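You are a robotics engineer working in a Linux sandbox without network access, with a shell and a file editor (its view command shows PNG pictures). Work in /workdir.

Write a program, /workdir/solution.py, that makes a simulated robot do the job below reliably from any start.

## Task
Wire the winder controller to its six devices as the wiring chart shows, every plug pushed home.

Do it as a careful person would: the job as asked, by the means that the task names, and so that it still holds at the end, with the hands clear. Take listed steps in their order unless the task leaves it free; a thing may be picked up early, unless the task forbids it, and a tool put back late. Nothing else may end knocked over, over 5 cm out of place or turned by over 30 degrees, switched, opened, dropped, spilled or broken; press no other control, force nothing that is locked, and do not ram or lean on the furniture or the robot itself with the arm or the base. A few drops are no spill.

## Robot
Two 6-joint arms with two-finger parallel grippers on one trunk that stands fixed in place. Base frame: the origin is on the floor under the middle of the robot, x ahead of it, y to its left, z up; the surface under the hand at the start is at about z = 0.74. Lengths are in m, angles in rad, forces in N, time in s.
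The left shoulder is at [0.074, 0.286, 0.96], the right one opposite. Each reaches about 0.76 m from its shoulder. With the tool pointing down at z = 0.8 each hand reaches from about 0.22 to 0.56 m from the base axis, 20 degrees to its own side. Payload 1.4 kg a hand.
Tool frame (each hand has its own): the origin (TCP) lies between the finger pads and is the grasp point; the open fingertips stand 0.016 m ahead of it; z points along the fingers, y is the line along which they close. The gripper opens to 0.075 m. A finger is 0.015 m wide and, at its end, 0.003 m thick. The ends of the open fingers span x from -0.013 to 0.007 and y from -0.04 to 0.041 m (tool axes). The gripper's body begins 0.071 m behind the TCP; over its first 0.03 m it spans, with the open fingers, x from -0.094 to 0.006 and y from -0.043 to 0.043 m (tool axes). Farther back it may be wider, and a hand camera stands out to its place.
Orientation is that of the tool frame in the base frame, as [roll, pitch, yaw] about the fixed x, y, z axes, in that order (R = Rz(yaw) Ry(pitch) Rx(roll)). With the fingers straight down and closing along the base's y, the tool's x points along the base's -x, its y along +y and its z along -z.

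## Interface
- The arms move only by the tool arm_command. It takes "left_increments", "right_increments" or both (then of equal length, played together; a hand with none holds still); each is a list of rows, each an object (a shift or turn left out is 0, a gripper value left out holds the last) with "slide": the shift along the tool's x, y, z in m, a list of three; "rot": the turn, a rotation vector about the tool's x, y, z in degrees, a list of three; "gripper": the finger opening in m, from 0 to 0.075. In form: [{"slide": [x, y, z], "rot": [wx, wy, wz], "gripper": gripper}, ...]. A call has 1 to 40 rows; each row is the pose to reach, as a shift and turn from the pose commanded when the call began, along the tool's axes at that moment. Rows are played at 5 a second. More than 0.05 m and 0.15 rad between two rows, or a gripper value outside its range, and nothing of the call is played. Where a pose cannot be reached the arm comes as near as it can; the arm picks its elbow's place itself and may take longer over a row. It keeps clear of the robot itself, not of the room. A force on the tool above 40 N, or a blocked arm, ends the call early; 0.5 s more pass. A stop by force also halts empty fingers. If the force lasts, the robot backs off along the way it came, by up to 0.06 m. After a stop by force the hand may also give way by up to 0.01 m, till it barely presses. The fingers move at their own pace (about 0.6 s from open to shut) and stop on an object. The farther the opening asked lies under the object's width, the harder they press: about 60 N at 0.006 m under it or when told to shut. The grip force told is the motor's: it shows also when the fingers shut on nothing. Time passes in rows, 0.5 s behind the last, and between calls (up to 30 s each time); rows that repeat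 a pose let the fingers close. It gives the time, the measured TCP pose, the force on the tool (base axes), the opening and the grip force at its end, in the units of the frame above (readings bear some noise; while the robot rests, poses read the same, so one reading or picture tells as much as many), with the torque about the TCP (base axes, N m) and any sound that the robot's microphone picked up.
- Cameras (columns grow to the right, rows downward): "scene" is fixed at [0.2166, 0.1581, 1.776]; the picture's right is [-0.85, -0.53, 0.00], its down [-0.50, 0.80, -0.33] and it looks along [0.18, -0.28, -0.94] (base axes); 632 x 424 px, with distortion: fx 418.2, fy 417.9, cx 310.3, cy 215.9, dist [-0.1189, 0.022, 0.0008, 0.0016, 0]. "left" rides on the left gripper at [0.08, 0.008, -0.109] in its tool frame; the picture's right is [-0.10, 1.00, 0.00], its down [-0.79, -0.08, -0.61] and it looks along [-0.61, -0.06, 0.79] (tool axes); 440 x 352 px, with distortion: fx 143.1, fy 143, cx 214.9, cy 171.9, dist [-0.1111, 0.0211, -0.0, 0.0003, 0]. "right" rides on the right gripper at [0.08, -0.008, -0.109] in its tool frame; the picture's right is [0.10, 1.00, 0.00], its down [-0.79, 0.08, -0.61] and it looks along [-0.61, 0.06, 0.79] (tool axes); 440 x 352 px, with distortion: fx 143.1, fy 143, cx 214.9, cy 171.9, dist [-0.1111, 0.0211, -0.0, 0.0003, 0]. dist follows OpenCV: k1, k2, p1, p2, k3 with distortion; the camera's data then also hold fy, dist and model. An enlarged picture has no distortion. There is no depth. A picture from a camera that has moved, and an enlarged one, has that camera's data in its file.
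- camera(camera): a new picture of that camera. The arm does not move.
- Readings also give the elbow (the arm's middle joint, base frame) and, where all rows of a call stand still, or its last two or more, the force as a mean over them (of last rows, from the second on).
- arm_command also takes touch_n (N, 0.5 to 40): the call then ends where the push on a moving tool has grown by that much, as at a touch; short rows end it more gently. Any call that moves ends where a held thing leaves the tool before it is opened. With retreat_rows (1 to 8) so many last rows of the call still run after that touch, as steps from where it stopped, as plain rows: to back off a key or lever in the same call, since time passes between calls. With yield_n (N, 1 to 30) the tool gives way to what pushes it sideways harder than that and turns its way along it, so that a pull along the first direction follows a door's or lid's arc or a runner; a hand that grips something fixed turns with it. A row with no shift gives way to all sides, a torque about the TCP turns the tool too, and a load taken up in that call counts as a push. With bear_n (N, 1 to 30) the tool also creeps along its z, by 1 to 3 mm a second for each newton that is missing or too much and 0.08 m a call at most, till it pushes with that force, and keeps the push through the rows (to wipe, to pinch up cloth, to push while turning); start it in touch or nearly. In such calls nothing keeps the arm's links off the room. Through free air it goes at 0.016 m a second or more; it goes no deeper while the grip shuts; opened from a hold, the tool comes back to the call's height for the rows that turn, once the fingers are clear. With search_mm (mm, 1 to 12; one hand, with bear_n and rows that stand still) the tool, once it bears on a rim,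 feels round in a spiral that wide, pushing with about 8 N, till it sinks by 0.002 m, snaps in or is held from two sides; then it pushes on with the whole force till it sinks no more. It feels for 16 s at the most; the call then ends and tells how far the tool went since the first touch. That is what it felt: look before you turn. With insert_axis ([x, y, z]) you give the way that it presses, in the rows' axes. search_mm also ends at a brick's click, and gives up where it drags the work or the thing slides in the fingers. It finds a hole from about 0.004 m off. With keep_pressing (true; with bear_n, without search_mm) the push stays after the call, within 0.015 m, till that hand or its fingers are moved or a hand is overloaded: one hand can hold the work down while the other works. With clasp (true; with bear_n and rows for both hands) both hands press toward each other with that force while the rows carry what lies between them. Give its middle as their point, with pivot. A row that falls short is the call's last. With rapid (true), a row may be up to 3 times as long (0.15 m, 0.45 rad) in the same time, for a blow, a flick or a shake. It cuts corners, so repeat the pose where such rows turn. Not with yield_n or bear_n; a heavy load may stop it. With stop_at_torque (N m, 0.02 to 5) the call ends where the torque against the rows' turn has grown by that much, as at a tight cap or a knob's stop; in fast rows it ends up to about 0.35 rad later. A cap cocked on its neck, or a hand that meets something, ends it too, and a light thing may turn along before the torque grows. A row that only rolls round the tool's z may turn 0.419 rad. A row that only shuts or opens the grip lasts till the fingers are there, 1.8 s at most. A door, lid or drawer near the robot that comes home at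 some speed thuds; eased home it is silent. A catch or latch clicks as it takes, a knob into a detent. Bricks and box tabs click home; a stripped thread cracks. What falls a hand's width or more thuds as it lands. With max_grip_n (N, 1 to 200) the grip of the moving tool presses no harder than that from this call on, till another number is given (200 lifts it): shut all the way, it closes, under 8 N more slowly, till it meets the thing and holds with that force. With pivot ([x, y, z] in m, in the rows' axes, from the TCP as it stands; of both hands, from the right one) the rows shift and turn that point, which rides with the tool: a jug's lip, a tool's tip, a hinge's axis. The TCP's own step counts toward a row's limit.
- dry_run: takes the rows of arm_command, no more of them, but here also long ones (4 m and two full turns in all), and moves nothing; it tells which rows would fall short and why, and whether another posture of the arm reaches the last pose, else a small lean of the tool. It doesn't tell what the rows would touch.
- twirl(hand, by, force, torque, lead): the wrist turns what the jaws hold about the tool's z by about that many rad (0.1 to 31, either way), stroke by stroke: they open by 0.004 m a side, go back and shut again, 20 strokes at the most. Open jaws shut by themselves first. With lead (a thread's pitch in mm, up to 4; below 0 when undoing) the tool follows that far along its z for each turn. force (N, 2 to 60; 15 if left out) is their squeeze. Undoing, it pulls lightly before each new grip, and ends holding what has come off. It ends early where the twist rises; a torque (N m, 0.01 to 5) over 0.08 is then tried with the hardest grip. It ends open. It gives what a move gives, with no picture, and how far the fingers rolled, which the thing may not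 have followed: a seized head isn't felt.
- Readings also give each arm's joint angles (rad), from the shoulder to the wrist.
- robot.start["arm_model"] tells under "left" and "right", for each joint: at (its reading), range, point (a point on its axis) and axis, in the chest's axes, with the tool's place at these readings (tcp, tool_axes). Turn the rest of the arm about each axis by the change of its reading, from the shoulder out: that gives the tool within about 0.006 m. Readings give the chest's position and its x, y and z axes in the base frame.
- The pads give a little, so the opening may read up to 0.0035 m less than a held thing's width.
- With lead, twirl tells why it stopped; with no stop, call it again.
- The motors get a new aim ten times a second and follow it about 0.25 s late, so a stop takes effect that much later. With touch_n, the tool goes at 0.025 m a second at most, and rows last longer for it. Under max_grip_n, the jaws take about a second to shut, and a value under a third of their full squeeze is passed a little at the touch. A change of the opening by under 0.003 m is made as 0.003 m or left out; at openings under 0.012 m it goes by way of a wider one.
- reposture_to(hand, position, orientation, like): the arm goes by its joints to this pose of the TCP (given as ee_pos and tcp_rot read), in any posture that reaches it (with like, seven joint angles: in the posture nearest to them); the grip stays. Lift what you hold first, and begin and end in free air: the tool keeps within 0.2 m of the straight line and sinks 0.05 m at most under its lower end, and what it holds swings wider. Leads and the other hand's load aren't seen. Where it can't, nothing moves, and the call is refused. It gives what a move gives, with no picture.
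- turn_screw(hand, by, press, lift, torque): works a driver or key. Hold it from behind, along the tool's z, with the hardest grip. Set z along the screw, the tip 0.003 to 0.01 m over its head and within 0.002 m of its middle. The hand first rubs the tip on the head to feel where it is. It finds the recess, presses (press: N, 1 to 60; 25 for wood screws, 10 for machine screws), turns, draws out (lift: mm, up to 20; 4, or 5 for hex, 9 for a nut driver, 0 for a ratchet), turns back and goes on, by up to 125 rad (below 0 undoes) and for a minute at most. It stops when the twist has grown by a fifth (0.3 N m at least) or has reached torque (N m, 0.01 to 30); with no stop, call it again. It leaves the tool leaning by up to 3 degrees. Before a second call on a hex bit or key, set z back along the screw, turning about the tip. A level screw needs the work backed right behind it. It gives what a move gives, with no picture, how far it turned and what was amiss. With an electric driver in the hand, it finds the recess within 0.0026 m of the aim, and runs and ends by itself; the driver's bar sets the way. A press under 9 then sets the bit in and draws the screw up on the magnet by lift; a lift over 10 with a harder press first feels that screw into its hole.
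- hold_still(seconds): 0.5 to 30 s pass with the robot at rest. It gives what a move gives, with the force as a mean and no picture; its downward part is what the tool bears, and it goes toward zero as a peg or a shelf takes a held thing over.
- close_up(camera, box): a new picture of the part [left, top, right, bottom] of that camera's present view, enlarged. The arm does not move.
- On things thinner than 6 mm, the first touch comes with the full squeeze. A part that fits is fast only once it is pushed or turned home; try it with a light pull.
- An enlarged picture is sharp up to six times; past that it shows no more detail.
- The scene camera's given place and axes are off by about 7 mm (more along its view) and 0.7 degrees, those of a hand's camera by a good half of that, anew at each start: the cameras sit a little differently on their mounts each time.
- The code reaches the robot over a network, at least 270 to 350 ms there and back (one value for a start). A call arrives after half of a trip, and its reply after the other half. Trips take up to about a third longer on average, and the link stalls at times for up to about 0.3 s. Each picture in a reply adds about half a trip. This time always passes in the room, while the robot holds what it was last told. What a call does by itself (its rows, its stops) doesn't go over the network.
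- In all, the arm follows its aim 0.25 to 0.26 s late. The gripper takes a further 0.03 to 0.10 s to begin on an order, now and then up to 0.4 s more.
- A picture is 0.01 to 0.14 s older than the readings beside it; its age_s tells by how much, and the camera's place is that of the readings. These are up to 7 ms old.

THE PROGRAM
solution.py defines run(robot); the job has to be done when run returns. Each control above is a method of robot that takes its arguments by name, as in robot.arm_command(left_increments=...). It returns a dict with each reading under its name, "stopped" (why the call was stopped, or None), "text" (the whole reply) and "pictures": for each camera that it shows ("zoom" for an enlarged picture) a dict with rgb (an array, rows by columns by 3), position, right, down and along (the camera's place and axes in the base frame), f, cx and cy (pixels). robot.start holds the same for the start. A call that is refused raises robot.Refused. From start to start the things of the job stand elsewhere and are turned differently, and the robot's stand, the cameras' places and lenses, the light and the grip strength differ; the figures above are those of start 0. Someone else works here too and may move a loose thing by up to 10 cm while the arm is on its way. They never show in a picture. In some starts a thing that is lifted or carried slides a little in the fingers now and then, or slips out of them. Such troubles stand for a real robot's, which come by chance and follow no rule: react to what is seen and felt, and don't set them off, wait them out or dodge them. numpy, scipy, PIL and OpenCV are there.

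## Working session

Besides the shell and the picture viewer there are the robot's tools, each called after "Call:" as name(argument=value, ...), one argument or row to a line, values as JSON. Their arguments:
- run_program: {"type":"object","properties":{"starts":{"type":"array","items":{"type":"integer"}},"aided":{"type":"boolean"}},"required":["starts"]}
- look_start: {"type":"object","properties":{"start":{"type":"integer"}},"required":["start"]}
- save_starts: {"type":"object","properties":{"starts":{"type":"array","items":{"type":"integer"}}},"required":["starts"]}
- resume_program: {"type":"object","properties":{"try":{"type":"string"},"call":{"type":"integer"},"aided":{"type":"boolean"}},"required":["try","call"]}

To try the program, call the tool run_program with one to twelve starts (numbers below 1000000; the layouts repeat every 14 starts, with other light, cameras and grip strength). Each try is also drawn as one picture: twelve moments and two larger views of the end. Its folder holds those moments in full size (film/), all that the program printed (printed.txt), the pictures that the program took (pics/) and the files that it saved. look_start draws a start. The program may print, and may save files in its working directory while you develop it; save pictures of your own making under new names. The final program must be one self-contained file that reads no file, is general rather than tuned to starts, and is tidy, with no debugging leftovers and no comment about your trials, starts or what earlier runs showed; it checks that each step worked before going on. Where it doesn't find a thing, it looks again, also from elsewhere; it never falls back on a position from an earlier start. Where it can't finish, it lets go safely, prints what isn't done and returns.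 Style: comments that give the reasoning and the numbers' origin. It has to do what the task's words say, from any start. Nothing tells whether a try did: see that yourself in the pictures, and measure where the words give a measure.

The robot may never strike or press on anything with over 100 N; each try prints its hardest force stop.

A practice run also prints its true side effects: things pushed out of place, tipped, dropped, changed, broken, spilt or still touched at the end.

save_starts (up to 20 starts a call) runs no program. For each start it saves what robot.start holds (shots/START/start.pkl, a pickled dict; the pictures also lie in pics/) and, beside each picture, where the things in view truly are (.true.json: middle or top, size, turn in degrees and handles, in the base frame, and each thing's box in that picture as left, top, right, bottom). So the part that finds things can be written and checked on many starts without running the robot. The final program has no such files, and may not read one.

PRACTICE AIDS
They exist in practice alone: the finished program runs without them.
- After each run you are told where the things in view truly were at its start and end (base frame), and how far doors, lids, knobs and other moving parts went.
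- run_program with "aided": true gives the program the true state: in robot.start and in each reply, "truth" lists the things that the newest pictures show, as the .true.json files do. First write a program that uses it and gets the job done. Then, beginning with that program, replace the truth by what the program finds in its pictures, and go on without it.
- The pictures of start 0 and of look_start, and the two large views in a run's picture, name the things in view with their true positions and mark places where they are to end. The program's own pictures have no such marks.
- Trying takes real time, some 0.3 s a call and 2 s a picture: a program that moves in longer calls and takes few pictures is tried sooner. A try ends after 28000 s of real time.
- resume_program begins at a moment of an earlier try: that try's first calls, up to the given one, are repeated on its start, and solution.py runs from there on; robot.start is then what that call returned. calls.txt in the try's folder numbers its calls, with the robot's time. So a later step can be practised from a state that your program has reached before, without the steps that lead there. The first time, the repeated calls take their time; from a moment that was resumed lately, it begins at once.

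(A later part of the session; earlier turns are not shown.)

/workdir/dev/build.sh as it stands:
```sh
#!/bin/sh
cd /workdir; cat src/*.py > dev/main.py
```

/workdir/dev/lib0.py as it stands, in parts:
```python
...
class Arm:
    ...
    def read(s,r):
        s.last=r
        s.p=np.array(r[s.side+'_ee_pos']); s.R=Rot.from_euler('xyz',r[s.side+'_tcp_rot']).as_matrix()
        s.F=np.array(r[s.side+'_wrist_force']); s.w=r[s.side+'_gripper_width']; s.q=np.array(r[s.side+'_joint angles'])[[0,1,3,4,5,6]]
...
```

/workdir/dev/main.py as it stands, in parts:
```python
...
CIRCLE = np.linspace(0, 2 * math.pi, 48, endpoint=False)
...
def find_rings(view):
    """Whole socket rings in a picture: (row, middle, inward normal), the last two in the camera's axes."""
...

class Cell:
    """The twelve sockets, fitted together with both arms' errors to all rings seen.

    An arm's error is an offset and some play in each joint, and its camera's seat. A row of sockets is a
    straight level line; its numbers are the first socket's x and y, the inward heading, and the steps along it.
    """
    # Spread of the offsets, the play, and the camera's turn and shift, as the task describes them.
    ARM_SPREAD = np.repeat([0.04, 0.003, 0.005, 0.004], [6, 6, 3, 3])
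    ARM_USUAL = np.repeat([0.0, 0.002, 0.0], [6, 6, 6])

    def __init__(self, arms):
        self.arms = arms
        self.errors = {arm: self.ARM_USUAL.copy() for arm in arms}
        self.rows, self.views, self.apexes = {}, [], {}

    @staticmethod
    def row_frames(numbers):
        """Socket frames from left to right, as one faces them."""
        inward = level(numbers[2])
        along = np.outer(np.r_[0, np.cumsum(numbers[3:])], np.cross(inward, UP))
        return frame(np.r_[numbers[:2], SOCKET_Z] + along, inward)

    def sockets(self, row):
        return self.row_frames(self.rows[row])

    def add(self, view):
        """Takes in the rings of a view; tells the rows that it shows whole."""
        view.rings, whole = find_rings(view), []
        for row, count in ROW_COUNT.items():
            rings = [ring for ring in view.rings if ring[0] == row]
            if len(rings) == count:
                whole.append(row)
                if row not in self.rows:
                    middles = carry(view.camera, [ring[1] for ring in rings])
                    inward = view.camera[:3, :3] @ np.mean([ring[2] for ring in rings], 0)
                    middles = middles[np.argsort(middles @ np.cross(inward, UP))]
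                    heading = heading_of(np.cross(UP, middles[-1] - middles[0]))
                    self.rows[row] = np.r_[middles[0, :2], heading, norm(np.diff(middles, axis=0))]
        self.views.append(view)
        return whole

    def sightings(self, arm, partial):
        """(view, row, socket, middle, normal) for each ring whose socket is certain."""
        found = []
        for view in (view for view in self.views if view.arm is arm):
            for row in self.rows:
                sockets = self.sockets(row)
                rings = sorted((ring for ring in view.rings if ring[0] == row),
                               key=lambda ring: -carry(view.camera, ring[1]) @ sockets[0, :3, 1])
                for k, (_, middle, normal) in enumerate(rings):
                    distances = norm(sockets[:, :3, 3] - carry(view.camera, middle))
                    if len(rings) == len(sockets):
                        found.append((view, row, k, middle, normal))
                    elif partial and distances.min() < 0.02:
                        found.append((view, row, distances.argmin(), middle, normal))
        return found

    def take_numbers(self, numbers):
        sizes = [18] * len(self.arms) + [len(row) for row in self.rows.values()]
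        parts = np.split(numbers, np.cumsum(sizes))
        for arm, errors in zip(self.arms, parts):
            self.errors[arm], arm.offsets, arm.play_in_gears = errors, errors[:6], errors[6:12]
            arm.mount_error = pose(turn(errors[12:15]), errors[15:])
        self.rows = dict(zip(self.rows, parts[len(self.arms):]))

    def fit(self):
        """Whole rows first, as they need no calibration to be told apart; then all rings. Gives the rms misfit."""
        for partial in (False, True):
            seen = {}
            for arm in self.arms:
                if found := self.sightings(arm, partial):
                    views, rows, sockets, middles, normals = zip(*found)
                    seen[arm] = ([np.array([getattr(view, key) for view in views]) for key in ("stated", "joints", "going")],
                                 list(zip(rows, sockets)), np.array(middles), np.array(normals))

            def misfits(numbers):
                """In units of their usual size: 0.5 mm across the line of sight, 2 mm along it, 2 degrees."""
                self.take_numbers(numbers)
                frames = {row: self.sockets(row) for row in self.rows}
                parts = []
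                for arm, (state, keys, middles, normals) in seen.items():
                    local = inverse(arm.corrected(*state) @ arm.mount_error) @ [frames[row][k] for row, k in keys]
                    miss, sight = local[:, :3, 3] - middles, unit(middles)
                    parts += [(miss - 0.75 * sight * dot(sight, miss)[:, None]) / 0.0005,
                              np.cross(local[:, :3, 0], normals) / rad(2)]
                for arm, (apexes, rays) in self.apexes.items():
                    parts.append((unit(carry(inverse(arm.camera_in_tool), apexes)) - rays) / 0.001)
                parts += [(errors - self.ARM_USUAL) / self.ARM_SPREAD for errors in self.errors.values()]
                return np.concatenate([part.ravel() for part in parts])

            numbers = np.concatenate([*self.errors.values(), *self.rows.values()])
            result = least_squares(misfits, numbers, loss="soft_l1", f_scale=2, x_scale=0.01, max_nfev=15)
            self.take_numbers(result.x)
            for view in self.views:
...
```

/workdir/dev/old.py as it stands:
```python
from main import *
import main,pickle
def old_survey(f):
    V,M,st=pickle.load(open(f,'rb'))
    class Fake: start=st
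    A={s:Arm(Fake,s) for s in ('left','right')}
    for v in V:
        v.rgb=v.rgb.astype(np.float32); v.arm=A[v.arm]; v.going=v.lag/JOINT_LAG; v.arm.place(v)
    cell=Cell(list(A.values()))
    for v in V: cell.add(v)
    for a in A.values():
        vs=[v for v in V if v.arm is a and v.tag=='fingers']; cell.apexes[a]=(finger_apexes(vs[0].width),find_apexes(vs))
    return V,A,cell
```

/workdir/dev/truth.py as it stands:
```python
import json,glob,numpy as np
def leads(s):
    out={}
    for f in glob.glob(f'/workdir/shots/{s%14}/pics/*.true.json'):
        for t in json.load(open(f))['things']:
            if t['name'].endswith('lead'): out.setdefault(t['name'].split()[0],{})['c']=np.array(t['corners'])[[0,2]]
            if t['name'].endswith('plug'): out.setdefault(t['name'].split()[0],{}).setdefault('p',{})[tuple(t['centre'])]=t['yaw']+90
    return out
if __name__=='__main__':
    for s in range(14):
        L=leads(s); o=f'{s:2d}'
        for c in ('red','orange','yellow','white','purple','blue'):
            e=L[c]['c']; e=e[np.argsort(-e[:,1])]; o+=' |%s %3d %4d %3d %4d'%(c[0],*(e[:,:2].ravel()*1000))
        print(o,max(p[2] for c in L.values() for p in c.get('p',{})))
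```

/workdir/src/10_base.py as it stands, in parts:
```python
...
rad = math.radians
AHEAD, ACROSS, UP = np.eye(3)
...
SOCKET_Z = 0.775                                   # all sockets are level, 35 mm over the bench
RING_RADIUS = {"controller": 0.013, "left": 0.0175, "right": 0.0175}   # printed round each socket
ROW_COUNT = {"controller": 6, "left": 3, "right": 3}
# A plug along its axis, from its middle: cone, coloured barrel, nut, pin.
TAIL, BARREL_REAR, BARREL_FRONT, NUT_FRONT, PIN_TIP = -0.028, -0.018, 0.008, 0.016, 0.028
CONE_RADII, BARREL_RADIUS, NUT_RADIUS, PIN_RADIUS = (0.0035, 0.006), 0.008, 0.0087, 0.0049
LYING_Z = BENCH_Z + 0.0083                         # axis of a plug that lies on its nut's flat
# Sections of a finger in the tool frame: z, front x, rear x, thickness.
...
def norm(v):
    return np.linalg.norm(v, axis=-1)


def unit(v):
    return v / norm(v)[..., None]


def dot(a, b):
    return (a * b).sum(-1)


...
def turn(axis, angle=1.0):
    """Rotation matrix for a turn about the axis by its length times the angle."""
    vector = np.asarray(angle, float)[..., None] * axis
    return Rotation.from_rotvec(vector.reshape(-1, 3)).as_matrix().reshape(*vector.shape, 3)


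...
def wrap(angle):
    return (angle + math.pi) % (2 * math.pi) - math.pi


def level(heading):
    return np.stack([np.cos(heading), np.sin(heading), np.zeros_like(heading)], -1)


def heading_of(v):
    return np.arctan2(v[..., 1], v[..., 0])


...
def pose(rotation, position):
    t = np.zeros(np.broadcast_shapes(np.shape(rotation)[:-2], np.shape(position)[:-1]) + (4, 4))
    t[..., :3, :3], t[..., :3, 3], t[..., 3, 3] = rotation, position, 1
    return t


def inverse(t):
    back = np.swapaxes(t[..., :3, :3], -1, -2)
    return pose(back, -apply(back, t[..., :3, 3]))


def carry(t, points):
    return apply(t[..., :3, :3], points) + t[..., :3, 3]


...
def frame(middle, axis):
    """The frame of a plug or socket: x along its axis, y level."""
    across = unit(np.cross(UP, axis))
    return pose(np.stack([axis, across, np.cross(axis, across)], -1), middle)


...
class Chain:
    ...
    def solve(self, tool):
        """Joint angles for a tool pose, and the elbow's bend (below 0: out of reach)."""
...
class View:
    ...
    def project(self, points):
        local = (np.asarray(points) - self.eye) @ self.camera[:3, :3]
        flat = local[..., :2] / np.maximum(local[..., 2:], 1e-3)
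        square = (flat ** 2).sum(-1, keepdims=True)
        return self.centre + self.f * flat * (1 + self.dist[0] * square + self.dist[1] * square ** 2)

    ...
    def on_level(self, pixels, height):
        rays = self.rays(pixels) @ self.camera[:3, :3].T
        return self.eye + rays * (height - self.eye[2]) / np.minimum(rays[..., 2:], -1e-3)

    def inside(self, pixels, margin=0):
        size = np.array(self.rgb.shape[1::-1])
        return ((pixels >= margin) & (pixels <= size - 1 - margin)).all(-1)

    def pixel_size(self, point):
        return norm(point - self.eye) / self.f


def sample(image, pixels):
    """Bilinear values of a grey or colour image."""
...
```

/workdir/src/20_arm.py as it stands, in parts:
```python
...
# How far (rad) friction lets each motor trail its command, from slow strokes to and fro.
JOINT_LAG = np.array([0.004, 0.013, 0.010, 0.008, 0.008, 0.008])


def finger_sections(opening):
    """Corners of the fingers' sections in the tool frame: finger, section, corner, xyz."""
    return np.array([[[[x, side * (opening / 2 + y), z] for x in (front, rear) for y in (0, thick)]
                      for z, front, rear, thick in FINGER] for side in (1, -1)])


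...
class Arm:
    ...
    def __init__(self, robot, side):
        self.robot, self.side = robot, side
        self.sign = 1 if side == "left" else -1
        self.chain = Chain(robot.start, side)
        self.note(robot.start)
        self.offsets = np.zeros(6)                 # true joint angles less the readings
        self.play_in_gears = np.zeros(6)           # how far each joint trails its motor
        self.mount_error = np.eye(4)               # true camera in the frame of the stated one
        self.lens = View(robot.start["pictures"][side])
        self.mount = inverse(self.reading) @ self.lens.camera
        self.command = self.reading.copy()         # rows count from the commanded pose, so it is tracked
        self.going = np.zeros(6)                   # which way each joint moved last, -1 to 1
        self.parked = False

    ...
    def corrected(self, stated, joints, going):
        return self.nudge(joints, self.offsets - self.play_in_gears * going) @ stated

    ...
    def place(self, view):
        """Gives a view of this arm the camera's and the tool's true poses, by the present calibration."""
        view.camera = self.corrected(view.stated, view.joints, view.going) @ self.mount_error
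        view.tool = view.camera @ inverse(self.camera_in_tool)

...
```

```bash
cd /workdir; python3 - <<'E'
s=open('src/10_base.py').read()
s=s.replace('''RING_RADIUS = {"controller": 0.013, "left": 0.0175, "right": 0.0175}   # printed round each socket
ROW_COUNT = {"controller": 6, "left": 3, "right": 3}
''','''# The three rows of sockets: how many, how far apart, and the radius of the ring printed round each.
ROW_COUNT = {"controller": 6, "left": 3, "right": 3}
ROW_PITCH = {"controller": 0.06, "left": 0.09, "right": 0.09}
RING_RADIUS = {"controller": 0.0132, "left": 0.0177, "right": 0.0177}
''')
s=s.replace('''CONE_RADII, BARREL_RADIUS, NUT_RADIUS, PIN_RADIUS = (0.0035, 0.006), 0.008, 0.0087, 0.0049
''','''CORD_RADIUS, CONE_RADII, BARREL_RADIUS, NUT_RADIUS, PIN_RADIUS = 0.0022, (0.0035, 0.006), 0.008, 0.0087, 0.0049
CORD_LENGTH = 0.41
''')
open('src/10_base.py','w').write(s)
s=open('src/20_arm.py').read()
s=s.replace('''JOINT_LAG = np.array([0.004, 0.013, 0.010, 0.008, 0.008, 0.008])
''','''JOINT_LAG = np.array([0.004, 0.013, 0.010, 0.008, 0.008, 0.008])
# How far a joint trails its motor, from pictures of the same pose; gravity takes up the play of the others.
GEAR_PLAY = np.array([0.0025, 0.0005, 0.0, 0.0, 0.0015, 0.001])
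''')
s=s.replace('''        self.play_in_gears = np.zeros(6)           # how far each joint trails its motor
''','').replace('self.play_in_gears','GEAR_PLAY')
open('src/20_arm.py','w').write(s)
s=open('src/35_cell.py').read()
a=s.index('class Cell:')
s=s[:a]+'''class Cell:
    """The twelve sockets, fitted together with both arms' errors to all rings seen.

    An arm's error is an offset in each joint and its camera's seat. A row of sockets is a straight level line,
    given by its middle's x and y and its inward heading, and by how much blur changes its rings' size.
    """
    # Spread of the offsets and of the camera's turn and shift, as the task describes them.
    ARM_SPREAD = np.repeat([0.04, 0.005, 0.004], [6, 3, 3])

    def __init__(self, arms):
        self.errors = {arm: np.zeros(12) for arm in arms}
        self.rows, self.views, self.apexes = {}, [], {}

    def row_frame(self, row):
        x, y, heading, _ = self.rows[row]
        return pose(turn(UP, heading), [x, y, SOCKET_Z])

    def sockets(self, row):
        """Socket frames (x inward) from left to right, as one faces them."""
        places = ((ROW_COUNT[row] - 1) / 2 - np.arange(ROW_COUNT[row])) * ROW_PITCH[row]
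        return self.row_frame(row) @ pose(np.eye(3), np.outer(places, ACROSS))

    def add(self, view):
        """Takes in the rings of a view; tells the rows that it shows whole."""
        view.rings, whole = find_rings(view), []
        for row, count in ROW_COUNT.items():
            rings = [ring for ring in view.rings if ring[0] == row]
            if len(rings) == count:
                whole.append(row)
                middle, normal = np.mean([ring[1:] for ring in rings], 0)
                self.rows.setdefault(row, [*carry(view.camera, middle)[:2], heading_of(view.camera[:3, :3] @ normal), 0])
        self.views.append(view)
        return whole

    def sightings(self, arm, partial):
        """(view, row, socket, middle, normal) for each ring whose socket is certain."""
        found = []
        for view in (view for view in self.views if view.arm is arm):
            for row in self.rows:
                sockets = self.sockets(row)
                rings = sorted((ring for ring in view.rings if ring[0] == row),
                               key=lambda ring: -carry(view.camera, ring[1]) @ sockets[0, :3, 1])
                for k, (_, middle, normal) in enumerate(rings):
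                    distances = norm(sockets[:, :3, 3] - carry(view.camera, middle))
                    if len(rings) == len(sockets):
                        found.append((view, row, k, middle, normal))
                    elif partial and distances.min() < 0.02:
                        found.append((view, row, distances.argmin(), middle, normal))
        return found

    def take_numbers(self, numbers):
        errors, rows = np.split(numbers, [12 * len(self.errors)])
        self.errors, self.rows = dict(zip(self.errors, errors.reshape(-1, 12))), dict(zip(self.rows, rows.reshape(-1, 4)))
        for arm, error in self.errors.items():
            arm.offsets, arm.mount_error = error[:6], pose(turn(error[6:9]), error[9:])

    def misfits(self, numbers, seen):
        """In units of their usual size: 0.5 mm across the line of sight, 2 mm along it, 2 degrees."""
        self.take_numbers(numbers)
        frames = {row: self.sockets(row) for row in self.rows}
        parts = [error / self.ARM_SPREAD for error in self.errors.values()]
        parts.append(np.array([row[3] for row in self.rows.values()]) / 0.01)
        for arm, (stated, joints, going, rows, sockets, middles, normals) in seen.items():
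            cameras = arm.corrected(stated, joints, going) @ arm.mount_error
            local = inverse(cameras) @ [frames[row][k] for row, k in zip(rows, sockets)]
            miss, sight = local[:, :3, 3] - middles * [[1 + self.rows[row][3]] for row in rows], unit(middles)
            parts += [(miss - 0.75 * sight * dot(sight, miss)[:, None]) / 0.0005, np.cross(local[:, :3, 0], normals) / rad(2)]
        for arm, (apexes, rays) in self.apexes.items():
            parts.append((unit(carry(inverse(arm.camera_in_tool), apexes)) - rays) / 0.001)
        return np.concatenate([part.ravel() for part in parts])

    def fit(self):
        """Whole rows first, as they need no calibration to be told apart; then all rings. Gives the rms misfit."""
        for partial in (False, True):
            seen = {arm: [np.array(column) for column in zip(*((view.stated, view.joints, view.going, *rest)
                                                               for view, *rest in found))]
                    for arm in self.errors if (found := self.sightings(arm, partial))}
            result = least_squares(self.misfits, np.concatenate([*self.errors.values(), *self.rows.values()]),
                                   args=(seen,), loss="soft_l1", f_scale=2, x_scale=0.01, max_nfev=15)
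            self.take_numbers(result.x)
            for view in self.views:
                view.arm.place(view)
        return float(np.sqrt(np.mean(result.fun ** 2)))


'''
open('src/35_cell.py','w').write(s)
E
cat > src/40_plugs.py <<'E'
# ---- Plugs in pictures -------------------------------------------------------------------
# Hue and half its range, in degrees; the bench is green, at about 140.
HUES = {"red": (358, 13), "orange": (23, 11), "yellow": (49, 14), "blue": (213, 20), "purple": (275, 25)}
COLOURS = [*HUES, "white"]
# The plug's radius along its axis, the cord included, for telling what it hides.
PROFILE = np.array([(-0.05, CORD_RADIUS + 0.001), (TAIL, CONE_RADII[0]), (BARREL_REAR - 1e-5, CONE_RADII[1]),
                    (BARREL_REAR, BARREL_RADIUS), (BARREL_FRONT, BARREL_RADIUS), (BARREL_FRONT + 1e-5, NUT_RADIUS),
                    (NUT_FRONT, NUT_RADIUS), (NUT_FRONT + 1e-5, PIN_RADIUS), (PIN_TIP, PIN_RADIUS)])


def colour_masks(rgb):
    """Which pixels have each lead's colour, and which the grey of metal or the bench's green."""
    hue, saturation, value = cv2.split(cv2.cvtColor(cv2.GaussianBlur(rgb, (0, 0), 0.8) / 255, cv2.COLOR_RGB2HSV))
    masks = {name: (np.abs((hue - middle + 180) % 360 - 180) < half) & (saturation > 0.33) & (value > 0.15)
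             for name, (middle, half) in HUES.items()}
    masks["bench"] = (np.abs(hue - 140) < 30) & (saturation > 0.3)
    bench = np.median(value[masks["bench"]]) if masks["bench"].any() else 0.5
    masks["grey"] = (saturation < 0.3) & (value > 0.5 * bench)
    masks["white"] = (saturation < 0.22) & (value > 1.2 * bench)
    return masks


def hull_mask(view, solids, margin=0):
    """The pixels covered by convex solids, each given by its corners."""
    mask = np.zeros(view.rgb.shape[:2], np.uint8)
    for corners in solids:
        if (carry(inverse(view.camera), corners)[:, 2] > 0.02).all():
            cv2.fillConvexPoly(mask, cv2.convexHull(np.round(view.project(corners)).astype(np.int32)), 1)
    return cv2.dilate(mask, np.ones((2 * margin + 1,) * 2)) > 0


def finger_mask(view, margin=2):
    sections = carry(view.tool, finger_sections(view.width))
    return hull_mask(view, np.concatenate([sections[:, 1:], sections[:, :-1]], 2).reshape(-1, 8, 3), margin)


def pick_pixels(view, mask, pixels, outside=False):
    rows, columns = (np.clip(np.round(pixels[..., k]).astype(int), 0, mask.shape[1 - k] - 1) for k in (1, 0))
    return np.where(view.inside(pixels), mask[rows, columns], outside)


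def facing(plug, eye):
    """The plug's frame, rolled so that its z points toward the eye."""
    axis = plug[..., :3, 0]
    across = unit(np.cross(eye - plug[..., :3, 3], axis))
    return pose(np.stack([axis, across, np.cross(axis, across)], -1), plug[..., :3, 3])


def surface(along, radius, angles):
    """Points round the axis in a facing frame; angle 0 faces the eye."""
    along, radius, angles = np.broadcast_arrays(np.reshape(along, (-1, 1)), np.reshape(radius, (-1, 1)), angles)
    return np.stack([along, radius * np.sin(angles), radius * np.cos(angles)], -1).reshape(-1, 3)


PROBES = {"barrel": surface([-0.015, -0.01, -0.005, 0, 0.005], BARREL_RADIUS, np.radians([-50, 0, 50])),
          "cone": surface([-0.031, -0.026, -0.022], [CORD_RADIUS, 0.004, 0.005], [0.0]),
          "nut": surface([0.0105, 0.014], NUT_RADIUS, np.radians([-45, 0, 45])),
          "pin": surface([0.02, 0.025], PIN_RADIUS, [0.0]),
          "beside": surface([-0.027, -0.014, -0.005, 0.004], [0.0095, 0.011, 0.011, 0.011], np.radians([-90, 90]))}


def plug_likeness(view, colour, plugs):
    """0 to 1 for each of the poses: a coloured barrel and cone, a grey nut and pin, and nothing like it beside."""
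    frames = facing(plugs, view.eye)[..., None, :, :]
    pixels = {part: view.project(carry(frames, points)) for part, points in PROBES.items()}
    light = {part: sample(view.rgb[..., 1], pixels[part]) for part in pixels}
    score = 1.0
    for part, where in pixels.items():
        coloured = pick_pixels(view, view.masks[colour], where)
        if colour == "white" and part != "barrel":     # the nut is a duller white
            coloured &= light[part] > 0.83 * np.median(light["barrel"], -1, keepdims=True)
        good = {"barrel": coloured, "cone": coloured, "beside": ~coloured}.get(
            part, pick_pixels(view, view.masks["grey"], where) & ~coloured)
        shown = ~pick_pixels(view, view.masks["fingers"], where, outside=True)
        # A hidden probe counts as half a hit.
        share = np.where(shown, good, 0.5).mean(-1)
        score = score * {"barrel": share ** 2, "cone": 0.5 + share / 2, "pin": 0.7 + 0.3 * share}.get(part, share)
    return score


def masks_of(view):
    if not hasattr(view, "masks"):
        view.masks = dict(colour_masks(view.rgb), fingers=finger_mask(view))
    return view.masks


def find_plugs(view, colour, hidden):
    """Plugs of a colour that lie on the bench, as (likeness, frame); hidden masks the pixels of other things."""
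    mask = cv2.morphologyEx((masks_of(view)[colour] & ~hidden).astype(np.uint8), cv2.MORPH_CLOSE, np.ones((3, 3)))
    depth = cv2.distanceTransform(mask, cv2.DIST_L2, 5)
    rows, columns = np.nonzero((depth > 2.5) & (depth == cv2.dilate(depth, np.ones((5, 5)))))
    places = view.on_level(np.column_stack([columns, rows]), LYING_Z)
    radii = depth[rows, columns] * view.pixel_size(places)
    found, tried = [], []
    for k in np.argsort(-radii):
        # A barrel is 8 mm in radius, a cord 2; farther off than 0.55 m a plug is too small to judge.
        if (0.005 < radii[k] < 0.013 and norm(places[k] - view.eye) < 0.55
                and all(norm(places[k] - other) > 0.007 for other in tried)):
            tried.append(places[k])
            axes = level(np.radians(np.arange(0, 360, 7.5)))[:, None]
            plugs = frame(places[k] + axes * np.linspace(-0.006, 0.016, 12)[:, None], axes).reshape(-1, 4, 4)
            scores = plug_likeness(view, colour, plugs)
            best = plugs[scores > 0.97 * scores.max()] if scores.max() > 0.3 else []
            if len(best):
                found.append((scores.max(), frame(best[:, :3, 3].mean(0), unit(best[:, :3, 0].mean(0)))))
    plugs = []
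    for score, plug in sorted(found, key=lambda item: -item[0]):
        if all(norm(plug[:3, 3] - other[:3, 3]) > 0.016 for _, other in plugs):
            plugs.append((score, plug))
    return plugs


def plug_edges(plug, eye):
    """Points on the edges of a plug that the eye can see, and points just beyond them along those edges."""
    seen_from = facing(plug, eye)
    eye = carry(inverse(seen_from), eye)
    points, ahead = [], []
    for first, last, count in ((1, 2, 5), (3, 4, 12), (5, 6, 3), (7, 8, 4)):       # outlines of the four parts
        along, radius = np.linspace(PROFILE[first], PROFILE[last], count + 2).T
        slope = (radius[-1] - radius[0]) / (along[-1] - along[0])
        angle = math.acos(np.clip((radius[0] + slope * (eye[0] - along[0])) / eye[2], -1, 1))
        points.append(surface(along[1:-1], radius[1:-1], [-angle, angle]))
        ahead.append(surface(along[2:], radius[2:], [-angle, angle]))
    for along, radius in ((BARREL_REAR, BARREL_RADIUS), (BARREL_FRONT, BARREL_RADIUS if eye[0] < 0 else NUT_RADIUS),
                          (NUT_FRONT, NUT_RADIUS), (PIN_TIP - 0.0007, PIN_RADIUS - 0.0002)):
        points.append(surface(along, radius, CIRCLE))
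        ahead.append(surface(along, radius, CIRCLE + 0.02))
    points, ahead = np.concatenate(points), np.concatenate(ahead)
    sight = points + unit(eye - points) * np.arange(0.001, 0.04, 0.001)[:, None, None]
    seen = (norm(sight[..., 1:]) > np.interp(sight[..., 0], *PROFILE.T, right=0) - 0.0001).all(0)
    local = inverse(plug) @ seen_from
    return carry(local, points[seen]), carry(local, ahead[seen])


def fit_plug(view, plug, expected, spread):
    """Fits a plug's frame to the edges in a view; also gives the share of its edges that were found.

    It is drawn toward the expected frame, by the spread of the shift (x, y, z) and the turn (y, z) in that frame.
    """
    image = cv2.GaussianBlur(view.rgb, (0, 0), 0.7)
    millimetre = 0.001 / view.pixel_size(plug[:3, 3])

    def moved(numbers):
        return expected @ pose(turn(np.r_[0, numbers[3:]]), numbers[:3])

    start = inverse(expected) @ plug
    numbers = np.r_[start[:3, 3], -math.asin(start[2, 0]), heading_of(start[:3, 0])]
    for reach in (2.5, 1.8, 1.2, 0.8, 0.8):
        points, ahead = plug_edges(moved(numbers), view.eye)
        pixels = view.project(carry(moved(numbers), points))
        normals = unit(view.project(carry(moved(numbers), ahead)) - pixels) @ [[0, 1], [-1, 0]]
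        shown = ~pick_pixels(view, masks_of(view)["fingers"], pixels, outside=True)
        if shown.sum() < 25:
            return plug, 0.0
        points, pixels, normals = points[shown], pixels[shown], normals[shown]
        steps = np.linspace(-1, 1, 41) * max(reach * millimetre, 2.0)
        strength = norm(np.gradient(sample(image, pixels + steps[:, None, None] * normals), steps, axis=0))
        # The strongest change of colour across the edge counts, a near one more than a far one.
        peak = (strength * (1 - 0.5 * (steps / steps[-1])[:, None] ** 2)).argmax(0)
        weight = np.where(np.abs(steps[:, None] - steps[peak]) < 2, np.maximum(strength - 0.7 * strength[peak, range(len(peak))], 0), 0)
        found = pixels + normals * (steps @ weight / (weight.sum(0) + 1e-9))[:, None]
        trust = np.clip(strength.max(0) / 8, 0, 1) * (np.abs(steps[peak]) < steps[-1])

        def misfits(numbers):
            off = dot(view.project(carry(moved(numbers), points)) - found, normals) / millimetre
            # Neighbouring points err together, so each counts as less sure (0.6 mm) than it is.
            return np.r_[trust * np.arctan(off / (0.3 * reach)) * 0.3 * reach / 0.6, numbers / spread]

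        numbers = least_squares(misfits, numbers, x_scale=spread, max_nfev=8).x
    off = dot(view.project(carry(moved(numbers), points)) - found, normals) / millimetre
    return moved(numbers), float(np.mean((np.abs(off) < max(0.45, 0.7 / millimetre)) & (trust > 0.4)))


def fit_lying(view, plug):
    # It may rest on a cord or a base plate, and the arm's calibration is good to about 2 mm.
    flat = frame(np.r_[plug[:2, 3], LYING_Z], level(heading_of(plug[:3, 0])))
    return fit_plug(view, plug, flat, np.array([0.02, 0.02, 0.002, 0.04, 0.5]))


E
sh dev/build.sh; cat > dev/draw.py <<'E'
from main import *
def canvas(v,k=2): return cv2.resize(np.ascontiguousarray(v.rgb[...,::-1]).astype(np.uint8),None,fx=k,fy=k,interpolation=cv2.INTER_CUBIC)
def dots(im,v,P,col=(255,255,0),k=2):
    for p in (v.project(P).reshape(-1,2)+0.5)*k-0.5:
        if abs(p).max()<5000: cv2.circle(im,(int(round(p[0])),int(round(p[1]))),0 if k==1 else 1,col,-1)
def drawplug(im,v,plug,txt='',k=2,col=(255,255,0)):
    dots(im,v,carry(plug,plug_edges(plug,v.eye)[0]),col,k); p=(v.project(plug[:3,3])*k).astype(int)
    if txt: cv2.putText(im,txt,(int(p[0])+12,int(p[1])-16),0,0.5,(0,0,0),3); cv2.putText(im,txt,(int(p[0])+12,int(p[1])-16),0,0.5,(255,255,255),1)
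def sheet(ims,cols,out='/workdir/v/m.png',w=None):
    h0,w0=max(i.shape[0] for i in ims),max(i.shape[1] for i in ims); A=[]
    for i in ims:
        c=np.zeros((h0,w0,3),np.uint8); c[:i.shape[0],:i.shape[1]]=i; A.append(c)
    while len(A)%cols: A.append(A[0]*0)
    m=np.vstack([np.hstack(A[i:i+cols]) for i in range(0,len(A),cols)])
    if w: m=cv2.resize(m,None,fx=w/m.shape[1],fy=w/m.shape[1],interpolation=cv2.INTER_AREA)
    cv2.imwrite(out,m)
E
cat > dev/t16.py <<'E'
import sys,pickle,time,glob; sys.path.insert(0,'dev')
from old import *
from draw import *
import truth
np.set_printoptions(precision=1,suppress=True,linewidth=170)
for s in (0,3,5,9):
    V,A,cell=old_survey(f'runs/007_start{s}/survey.pkl'); print(s,'rms',cell.fit(),{r:(np.array(n)*[1000,1000,57.3,100]).round(1).tolist() for r,n in cell.rows.items()}); TR=truth.leads(s); ims=[]; E=[]; t=time.time()
    for v in V:
        im=canvas(v,1)
        for c in COLOURS:
            for sc,p in find_plugs(v,c,np.zeros(v.rgb.shape[:2],bool)):
                q,share=fit_lying(v,p); drawplug(im,v,q,'%s %.2f %.2f'%(c[0],sc,share),1)
                for P,h in TR[c].get('p',{}).items():
                    if norm(q[:3,3]-P)<0.03 and sc>0.5: E.append([*(q[:3,3]-P)*1000,np.degrees(wrap(heading_of(q[:3,0])-rad(h))),np.degrees(q[2,0]),norm(v.eye-P)*100,*(p[:3,3]-q[:3,3])[:2]*1000])
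        ims.append(im)
    E=np.array(E); print(len(E),E.mean(0),E.std(0),time.time()-t)
    if s==int(sys.argv[1]): sheet(ims,4)
E
python3 dev/t16.py 3
```

```text
0 rms 1.0183204369971746 {'right': [415.9, -447.0, -90.3, 0.5], 'controller': [564.5, -106.6, -1.0, -0.7], 'left': [424.1, 237.0, 88.9, -0.2]}
37 [-9.5 -2.8  0.2 -0.9 -0.1 34.4 -0.  -0. ] [5.3 4.6 0.3 2.6 0.3 5.2 0.  0.1] 6.387173652648926
3 rms 1.0405618528849547 {'right': [364.0, -388.6, -90.2, -0.4], 'controller': [506.2, -45.4, -0.9, -0.4], 'left': [361.7, 294.1, 88.5, -0.6]}
42 [-17.5   2.1   0.2  -0.7  -0.   34.3   0.    0. ] [4.8 6.  0.4 2.3 0.1 5.3 0.  0. ] 6.3606908321380615
5 rms 1.115143069329887 {'right': [363.3, -409.6, -91.0, 0.3], 'controller': [519.2, -71.3, -1.9, -0.9], 'left': [387.0, 277.3, 87.8, -0.5]}
31 [  0.1 -16.5  -0.3  -1.8  -0.2  34.1  -0.1  -0.3] [10.   6.9  0.8  2.5  1.3  5.6  0.6  0.8] 6.508769989013672
9 rms 1.226950798060527 {'right': [327.0, -445.3, -89.5, -0.9], 'left': [326.2, 239.9, 88.9, -0.6], 'controller': [470.1, -102.6, -0.1, -0.3]}
25 [-2.2 -0.   0.2 -0.1  0.1 34.6  0.   0. ] [3.8 6.7 0.4 3.3 0.4 5.8 0.  0.1] 5.927871227264404
```

View /workdir/v/m.png

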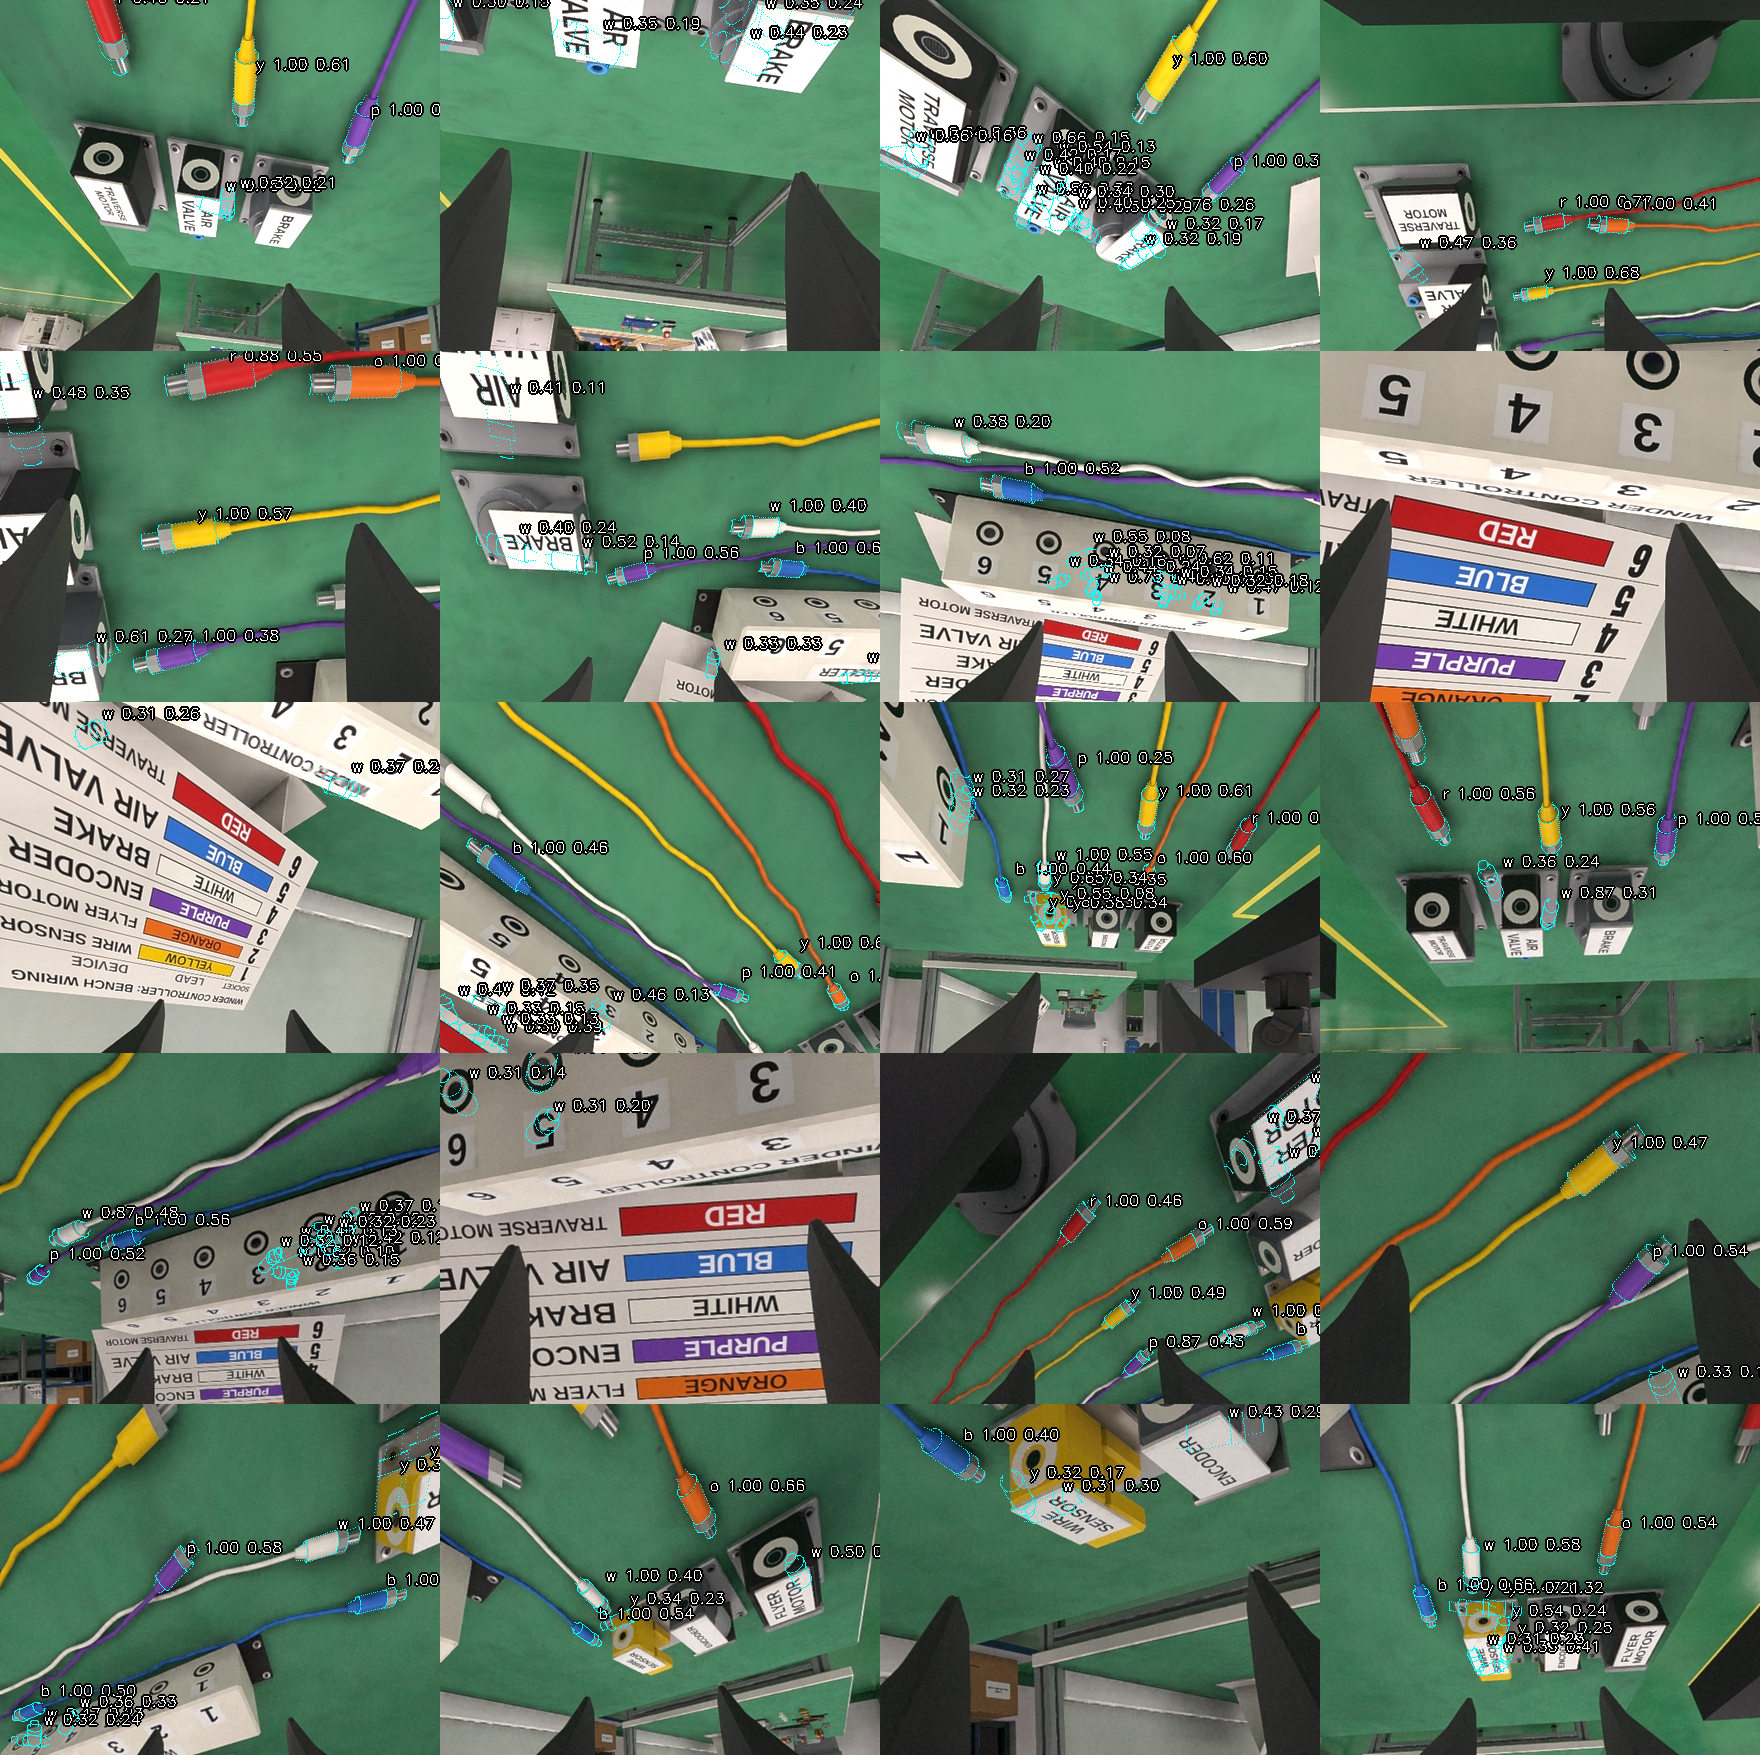

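```bash
cd /workdir; python3 - <<'E'
s=open('src/40_plugs.py').read()
a=s.index('def fit_plug('); b=s.index('def fit_lying(')
s=s[:a]+'''def fit_plug(view, plug, expected, spread):
    """Fits a plug's frame to the edges in a view; also gives the share of its edges that were found.

    It is drawn toward the expected frame, by the spread of the shift (x, y, z) and the turn (y, z) in that frame.
    """
    image = cv2.GaussianBlur(view.rgb, (0, 0), 0.7)
    millimetre = 0.001 / view.pixel_size(plug[:3, 3])

    def moved(numbers):
        return expected @ pose(turn(np.r_[0, numbers[3:]]), numbers[:3])

    start = inverse(expected) @ plug
    numbers, share = np.r_[start[:3, 3], -math.asin(start[2, 0]), heading_of(start[:3, 0])], 0.0
    for reach in (2.5, 2.0, 1.5, 1.0, 0.8, 0.8):   # mm to each side of where an edge should be
        points, ahead = plug_edges(moved(numbers), view.eye)
        pixels = view.project(carry(moved(numbers), points))
        normals = unit(view.project(carry(moved(numbers), ahead)) - pixels) @ [[0, 1], [-1, 0]]
        shown = ~pick_pixels(view, masks_of(view)["fingers"], pixels, outside=True)
        if shown.sum() < 25:
            return plug, 0.0
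        points, pixels, normals = points[shown], pixels[shown], normals[shown]
        steps = np.linspace(-1, 1, 41)[:, None] * max(reach * millimetre, 2.0)
        strength = norm(np.gradient(sample(image, pixels + steps[..., None] * normals), steps[:, 0], axis=0))
        # The strongest change of colour across the edge counts, a near one more than a far one.
        peak = (strength * (1 - 0.5 * (steps / steps[-1]) ** 2)).argmax(0)
        height = np.take_along_axis(strength, peak[None], 0)[0]
        weight = (np.abs(steps - steps[peak, 0]) < 2) * np.maximum(strength - 0.7 * height, 0) + 1e-9
        offsets = (steps * weight).sum(0) / weight.sum(0) / millimetre
        trust = np.clip(height / 8, 0, 1) * (peak % 40 > 0)
        slopes = np.column_stack([dot(view.project(carry(moved(numbers + 1e-5 * change), points)) - pixels, normals)
                                  for change in np.eye(5)]) / 1e-5 / millimetre
        step = np.zeros(5)
        for _ in range(6):
            # Neighbouring points err together, so each counts as less sure (0.6 mm) than it is.
            weight = trust / (1 + ((offsets - slopes @ step) / (0.35 * reach)) ** 2) / 0.6 ** 2
            step = np.linalg.solve((slopes.T * weight) @ slopes + np.diag(spread ** -2.0),
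                                   (slopes.T * weight) @ offsets - numbers / spread ** 2)
        numbers = numbers + step
        share = np.mean((np.abs(offsets - slopes @ step) < max(0.45, 0.7 / millimetre)) & (trust > 0.4))
    return moved(numbers), float(share)


'''+s[b:]
open('src/40_plugs.py','w').write(s)
E
sh dev/build.sh; cat > dev/t16.py <<'E'
import sys,pickle,time,glob; sys.path.insert(0,'dev')
from old import *
from draw import *
import truth,main
np.set_printoptions(precision=1,suppress=True,linewidth=170)
main.SOCKET_Z=float(sys.argv[1]); ims=[]
for s in (0,3,5,9):
    V,A,cell=old_survey(f'runs/007_start{s}/survey.pkl'); print(s,'rms',cell.fit(),{r:(np.array(n)*[1000,1000,57.3,100]).round(1).tolist() for r,n in cell.rows.items()}); TR=truth.leads(s); E=[]; t=time.time(); obs={}
    for v in V:
        for c in HUES:
            for sc,p in find_plugs(v,c,np.zeros(v.rgb.shape[:2],bool)):
                q,share=fit_lying(v,p)
                for P,h in TR[c].get('p',{}).items():
                    if norm(q[:3,3]-P)<0.04 and sc>0.9:
                        E.append([*(q[:3,3]-P)*1000,np.degrees(wrap(heading_of(q[:3,0])-rad(h))),np.degrees(q[2,0]),share*10,*(p[:3,3]-q[:3,3])[:2]*1000]); obs.setdefault(P,[]).append((v.eye,unit(q[:3,3]-v.eye)))
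                        if v.tag=='fingers' and len(ims)<12:
                            im=canvas(v,3); drawplug(im,v,q,'',3); u=(v.project(q[:3,3])*3).astype(int); ims.append(cv2.copyMakeBorder(im,200,200,200,200,0)[u[1]:u[1]+400,u[0]:u[0]+400])
    E=np.array(E); print(len(E),E.mean(0),E.std(0),time.time()-t)
    D=[]
    for P,o in obs.items():
        if len(o)>2:
            M=sum(np.eye(3)-np.outer(d,d) for e,d in o); X=np.linalg.solve(M,sum((np.eye(3)-np.outer(d,d))@e for e,d in o)); D.append([*(X-P)*1000,np.sqrt(np.mean([norm(np.cross(X-e,d))**2 for e,d in o]))*1000])
    print('  triang',np.mean(D,0),np.std(D,0))
sheet(ims,4)
E
python3 dev/t16.py 0.775
```

```text
0 rms 1.0183204369971746 {'right': [415.9, -447.0, -90.3, 0.5], 'controller': [564.5, -106.6, -1.0, -0.7], 'left': [424.1, 237.0, 88.9, -0.2]}
28 [-8.1 -3.6 -2.5 -1.  -0.6  7.4 -1.6  0.3] [4.4 3.2 1.3 0.9 1.7 0.8 1.6 2.2] 2.317518711090088
  triang [-5.7 -4.8 -7.6  1.2] [3.  2.5 2.2 1. ]
3 rms 1.0405618528849547 {'right': [364.0, -388.6, -90.2, -0.4], 'controller': [506.2, -45.4, -0.9, -0.4], 'left': [361.7, 294.1, 88.5, -0.6]}
41 [-16.2   2.4  -2.7  -0.3  -1.2   7.2  -1.3   0.2] [3.9 4.7 0.9 1.8 1.5 0.7 1.8 2.8] 2.3909218311309814
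  triang [-13.6   3.1  -9.1   2.7] [1.5 2.3 1.  0.5]
5 rms 1.115143069329887 {'right': [363.3, -409.6, -91.0, 0.3], 'controller': [519.2, -71.3, -1.9, -0.9], 'left': [387.0, 277.3, 87.8, -0.5]}
29 [  0.1 -17.9  -2.8  -1.6  -0.6   7.2  -1.   -0.8] [10.4  4.9  1.   1.5  1.9  0.6  1.6  2.2] 1.9395649433135986
  triang [  4.9 -15.2  -8.5   1.9] [7.3 5.3 2.1 0.9]
9 rms 1.226950798060527 {'right': [327.0, -445.3, -89.5, -0.9], 'left': [326.2, 239.9, 88.9, -0.6], 'controller': [470.1, -102.6, -0.1, -0.3]}
20 [-0.9 -1.  -2.6  0.2 -0.6  7.3 -0.8  0.6] [2.6 3.3 0.8 1.3 1.8 0.6 1.2 2.4] 1.751394510269165
  triang [ 0.3 -2.3 -7.2  1.2] [0.7 0.9 1.7 0.4]
```

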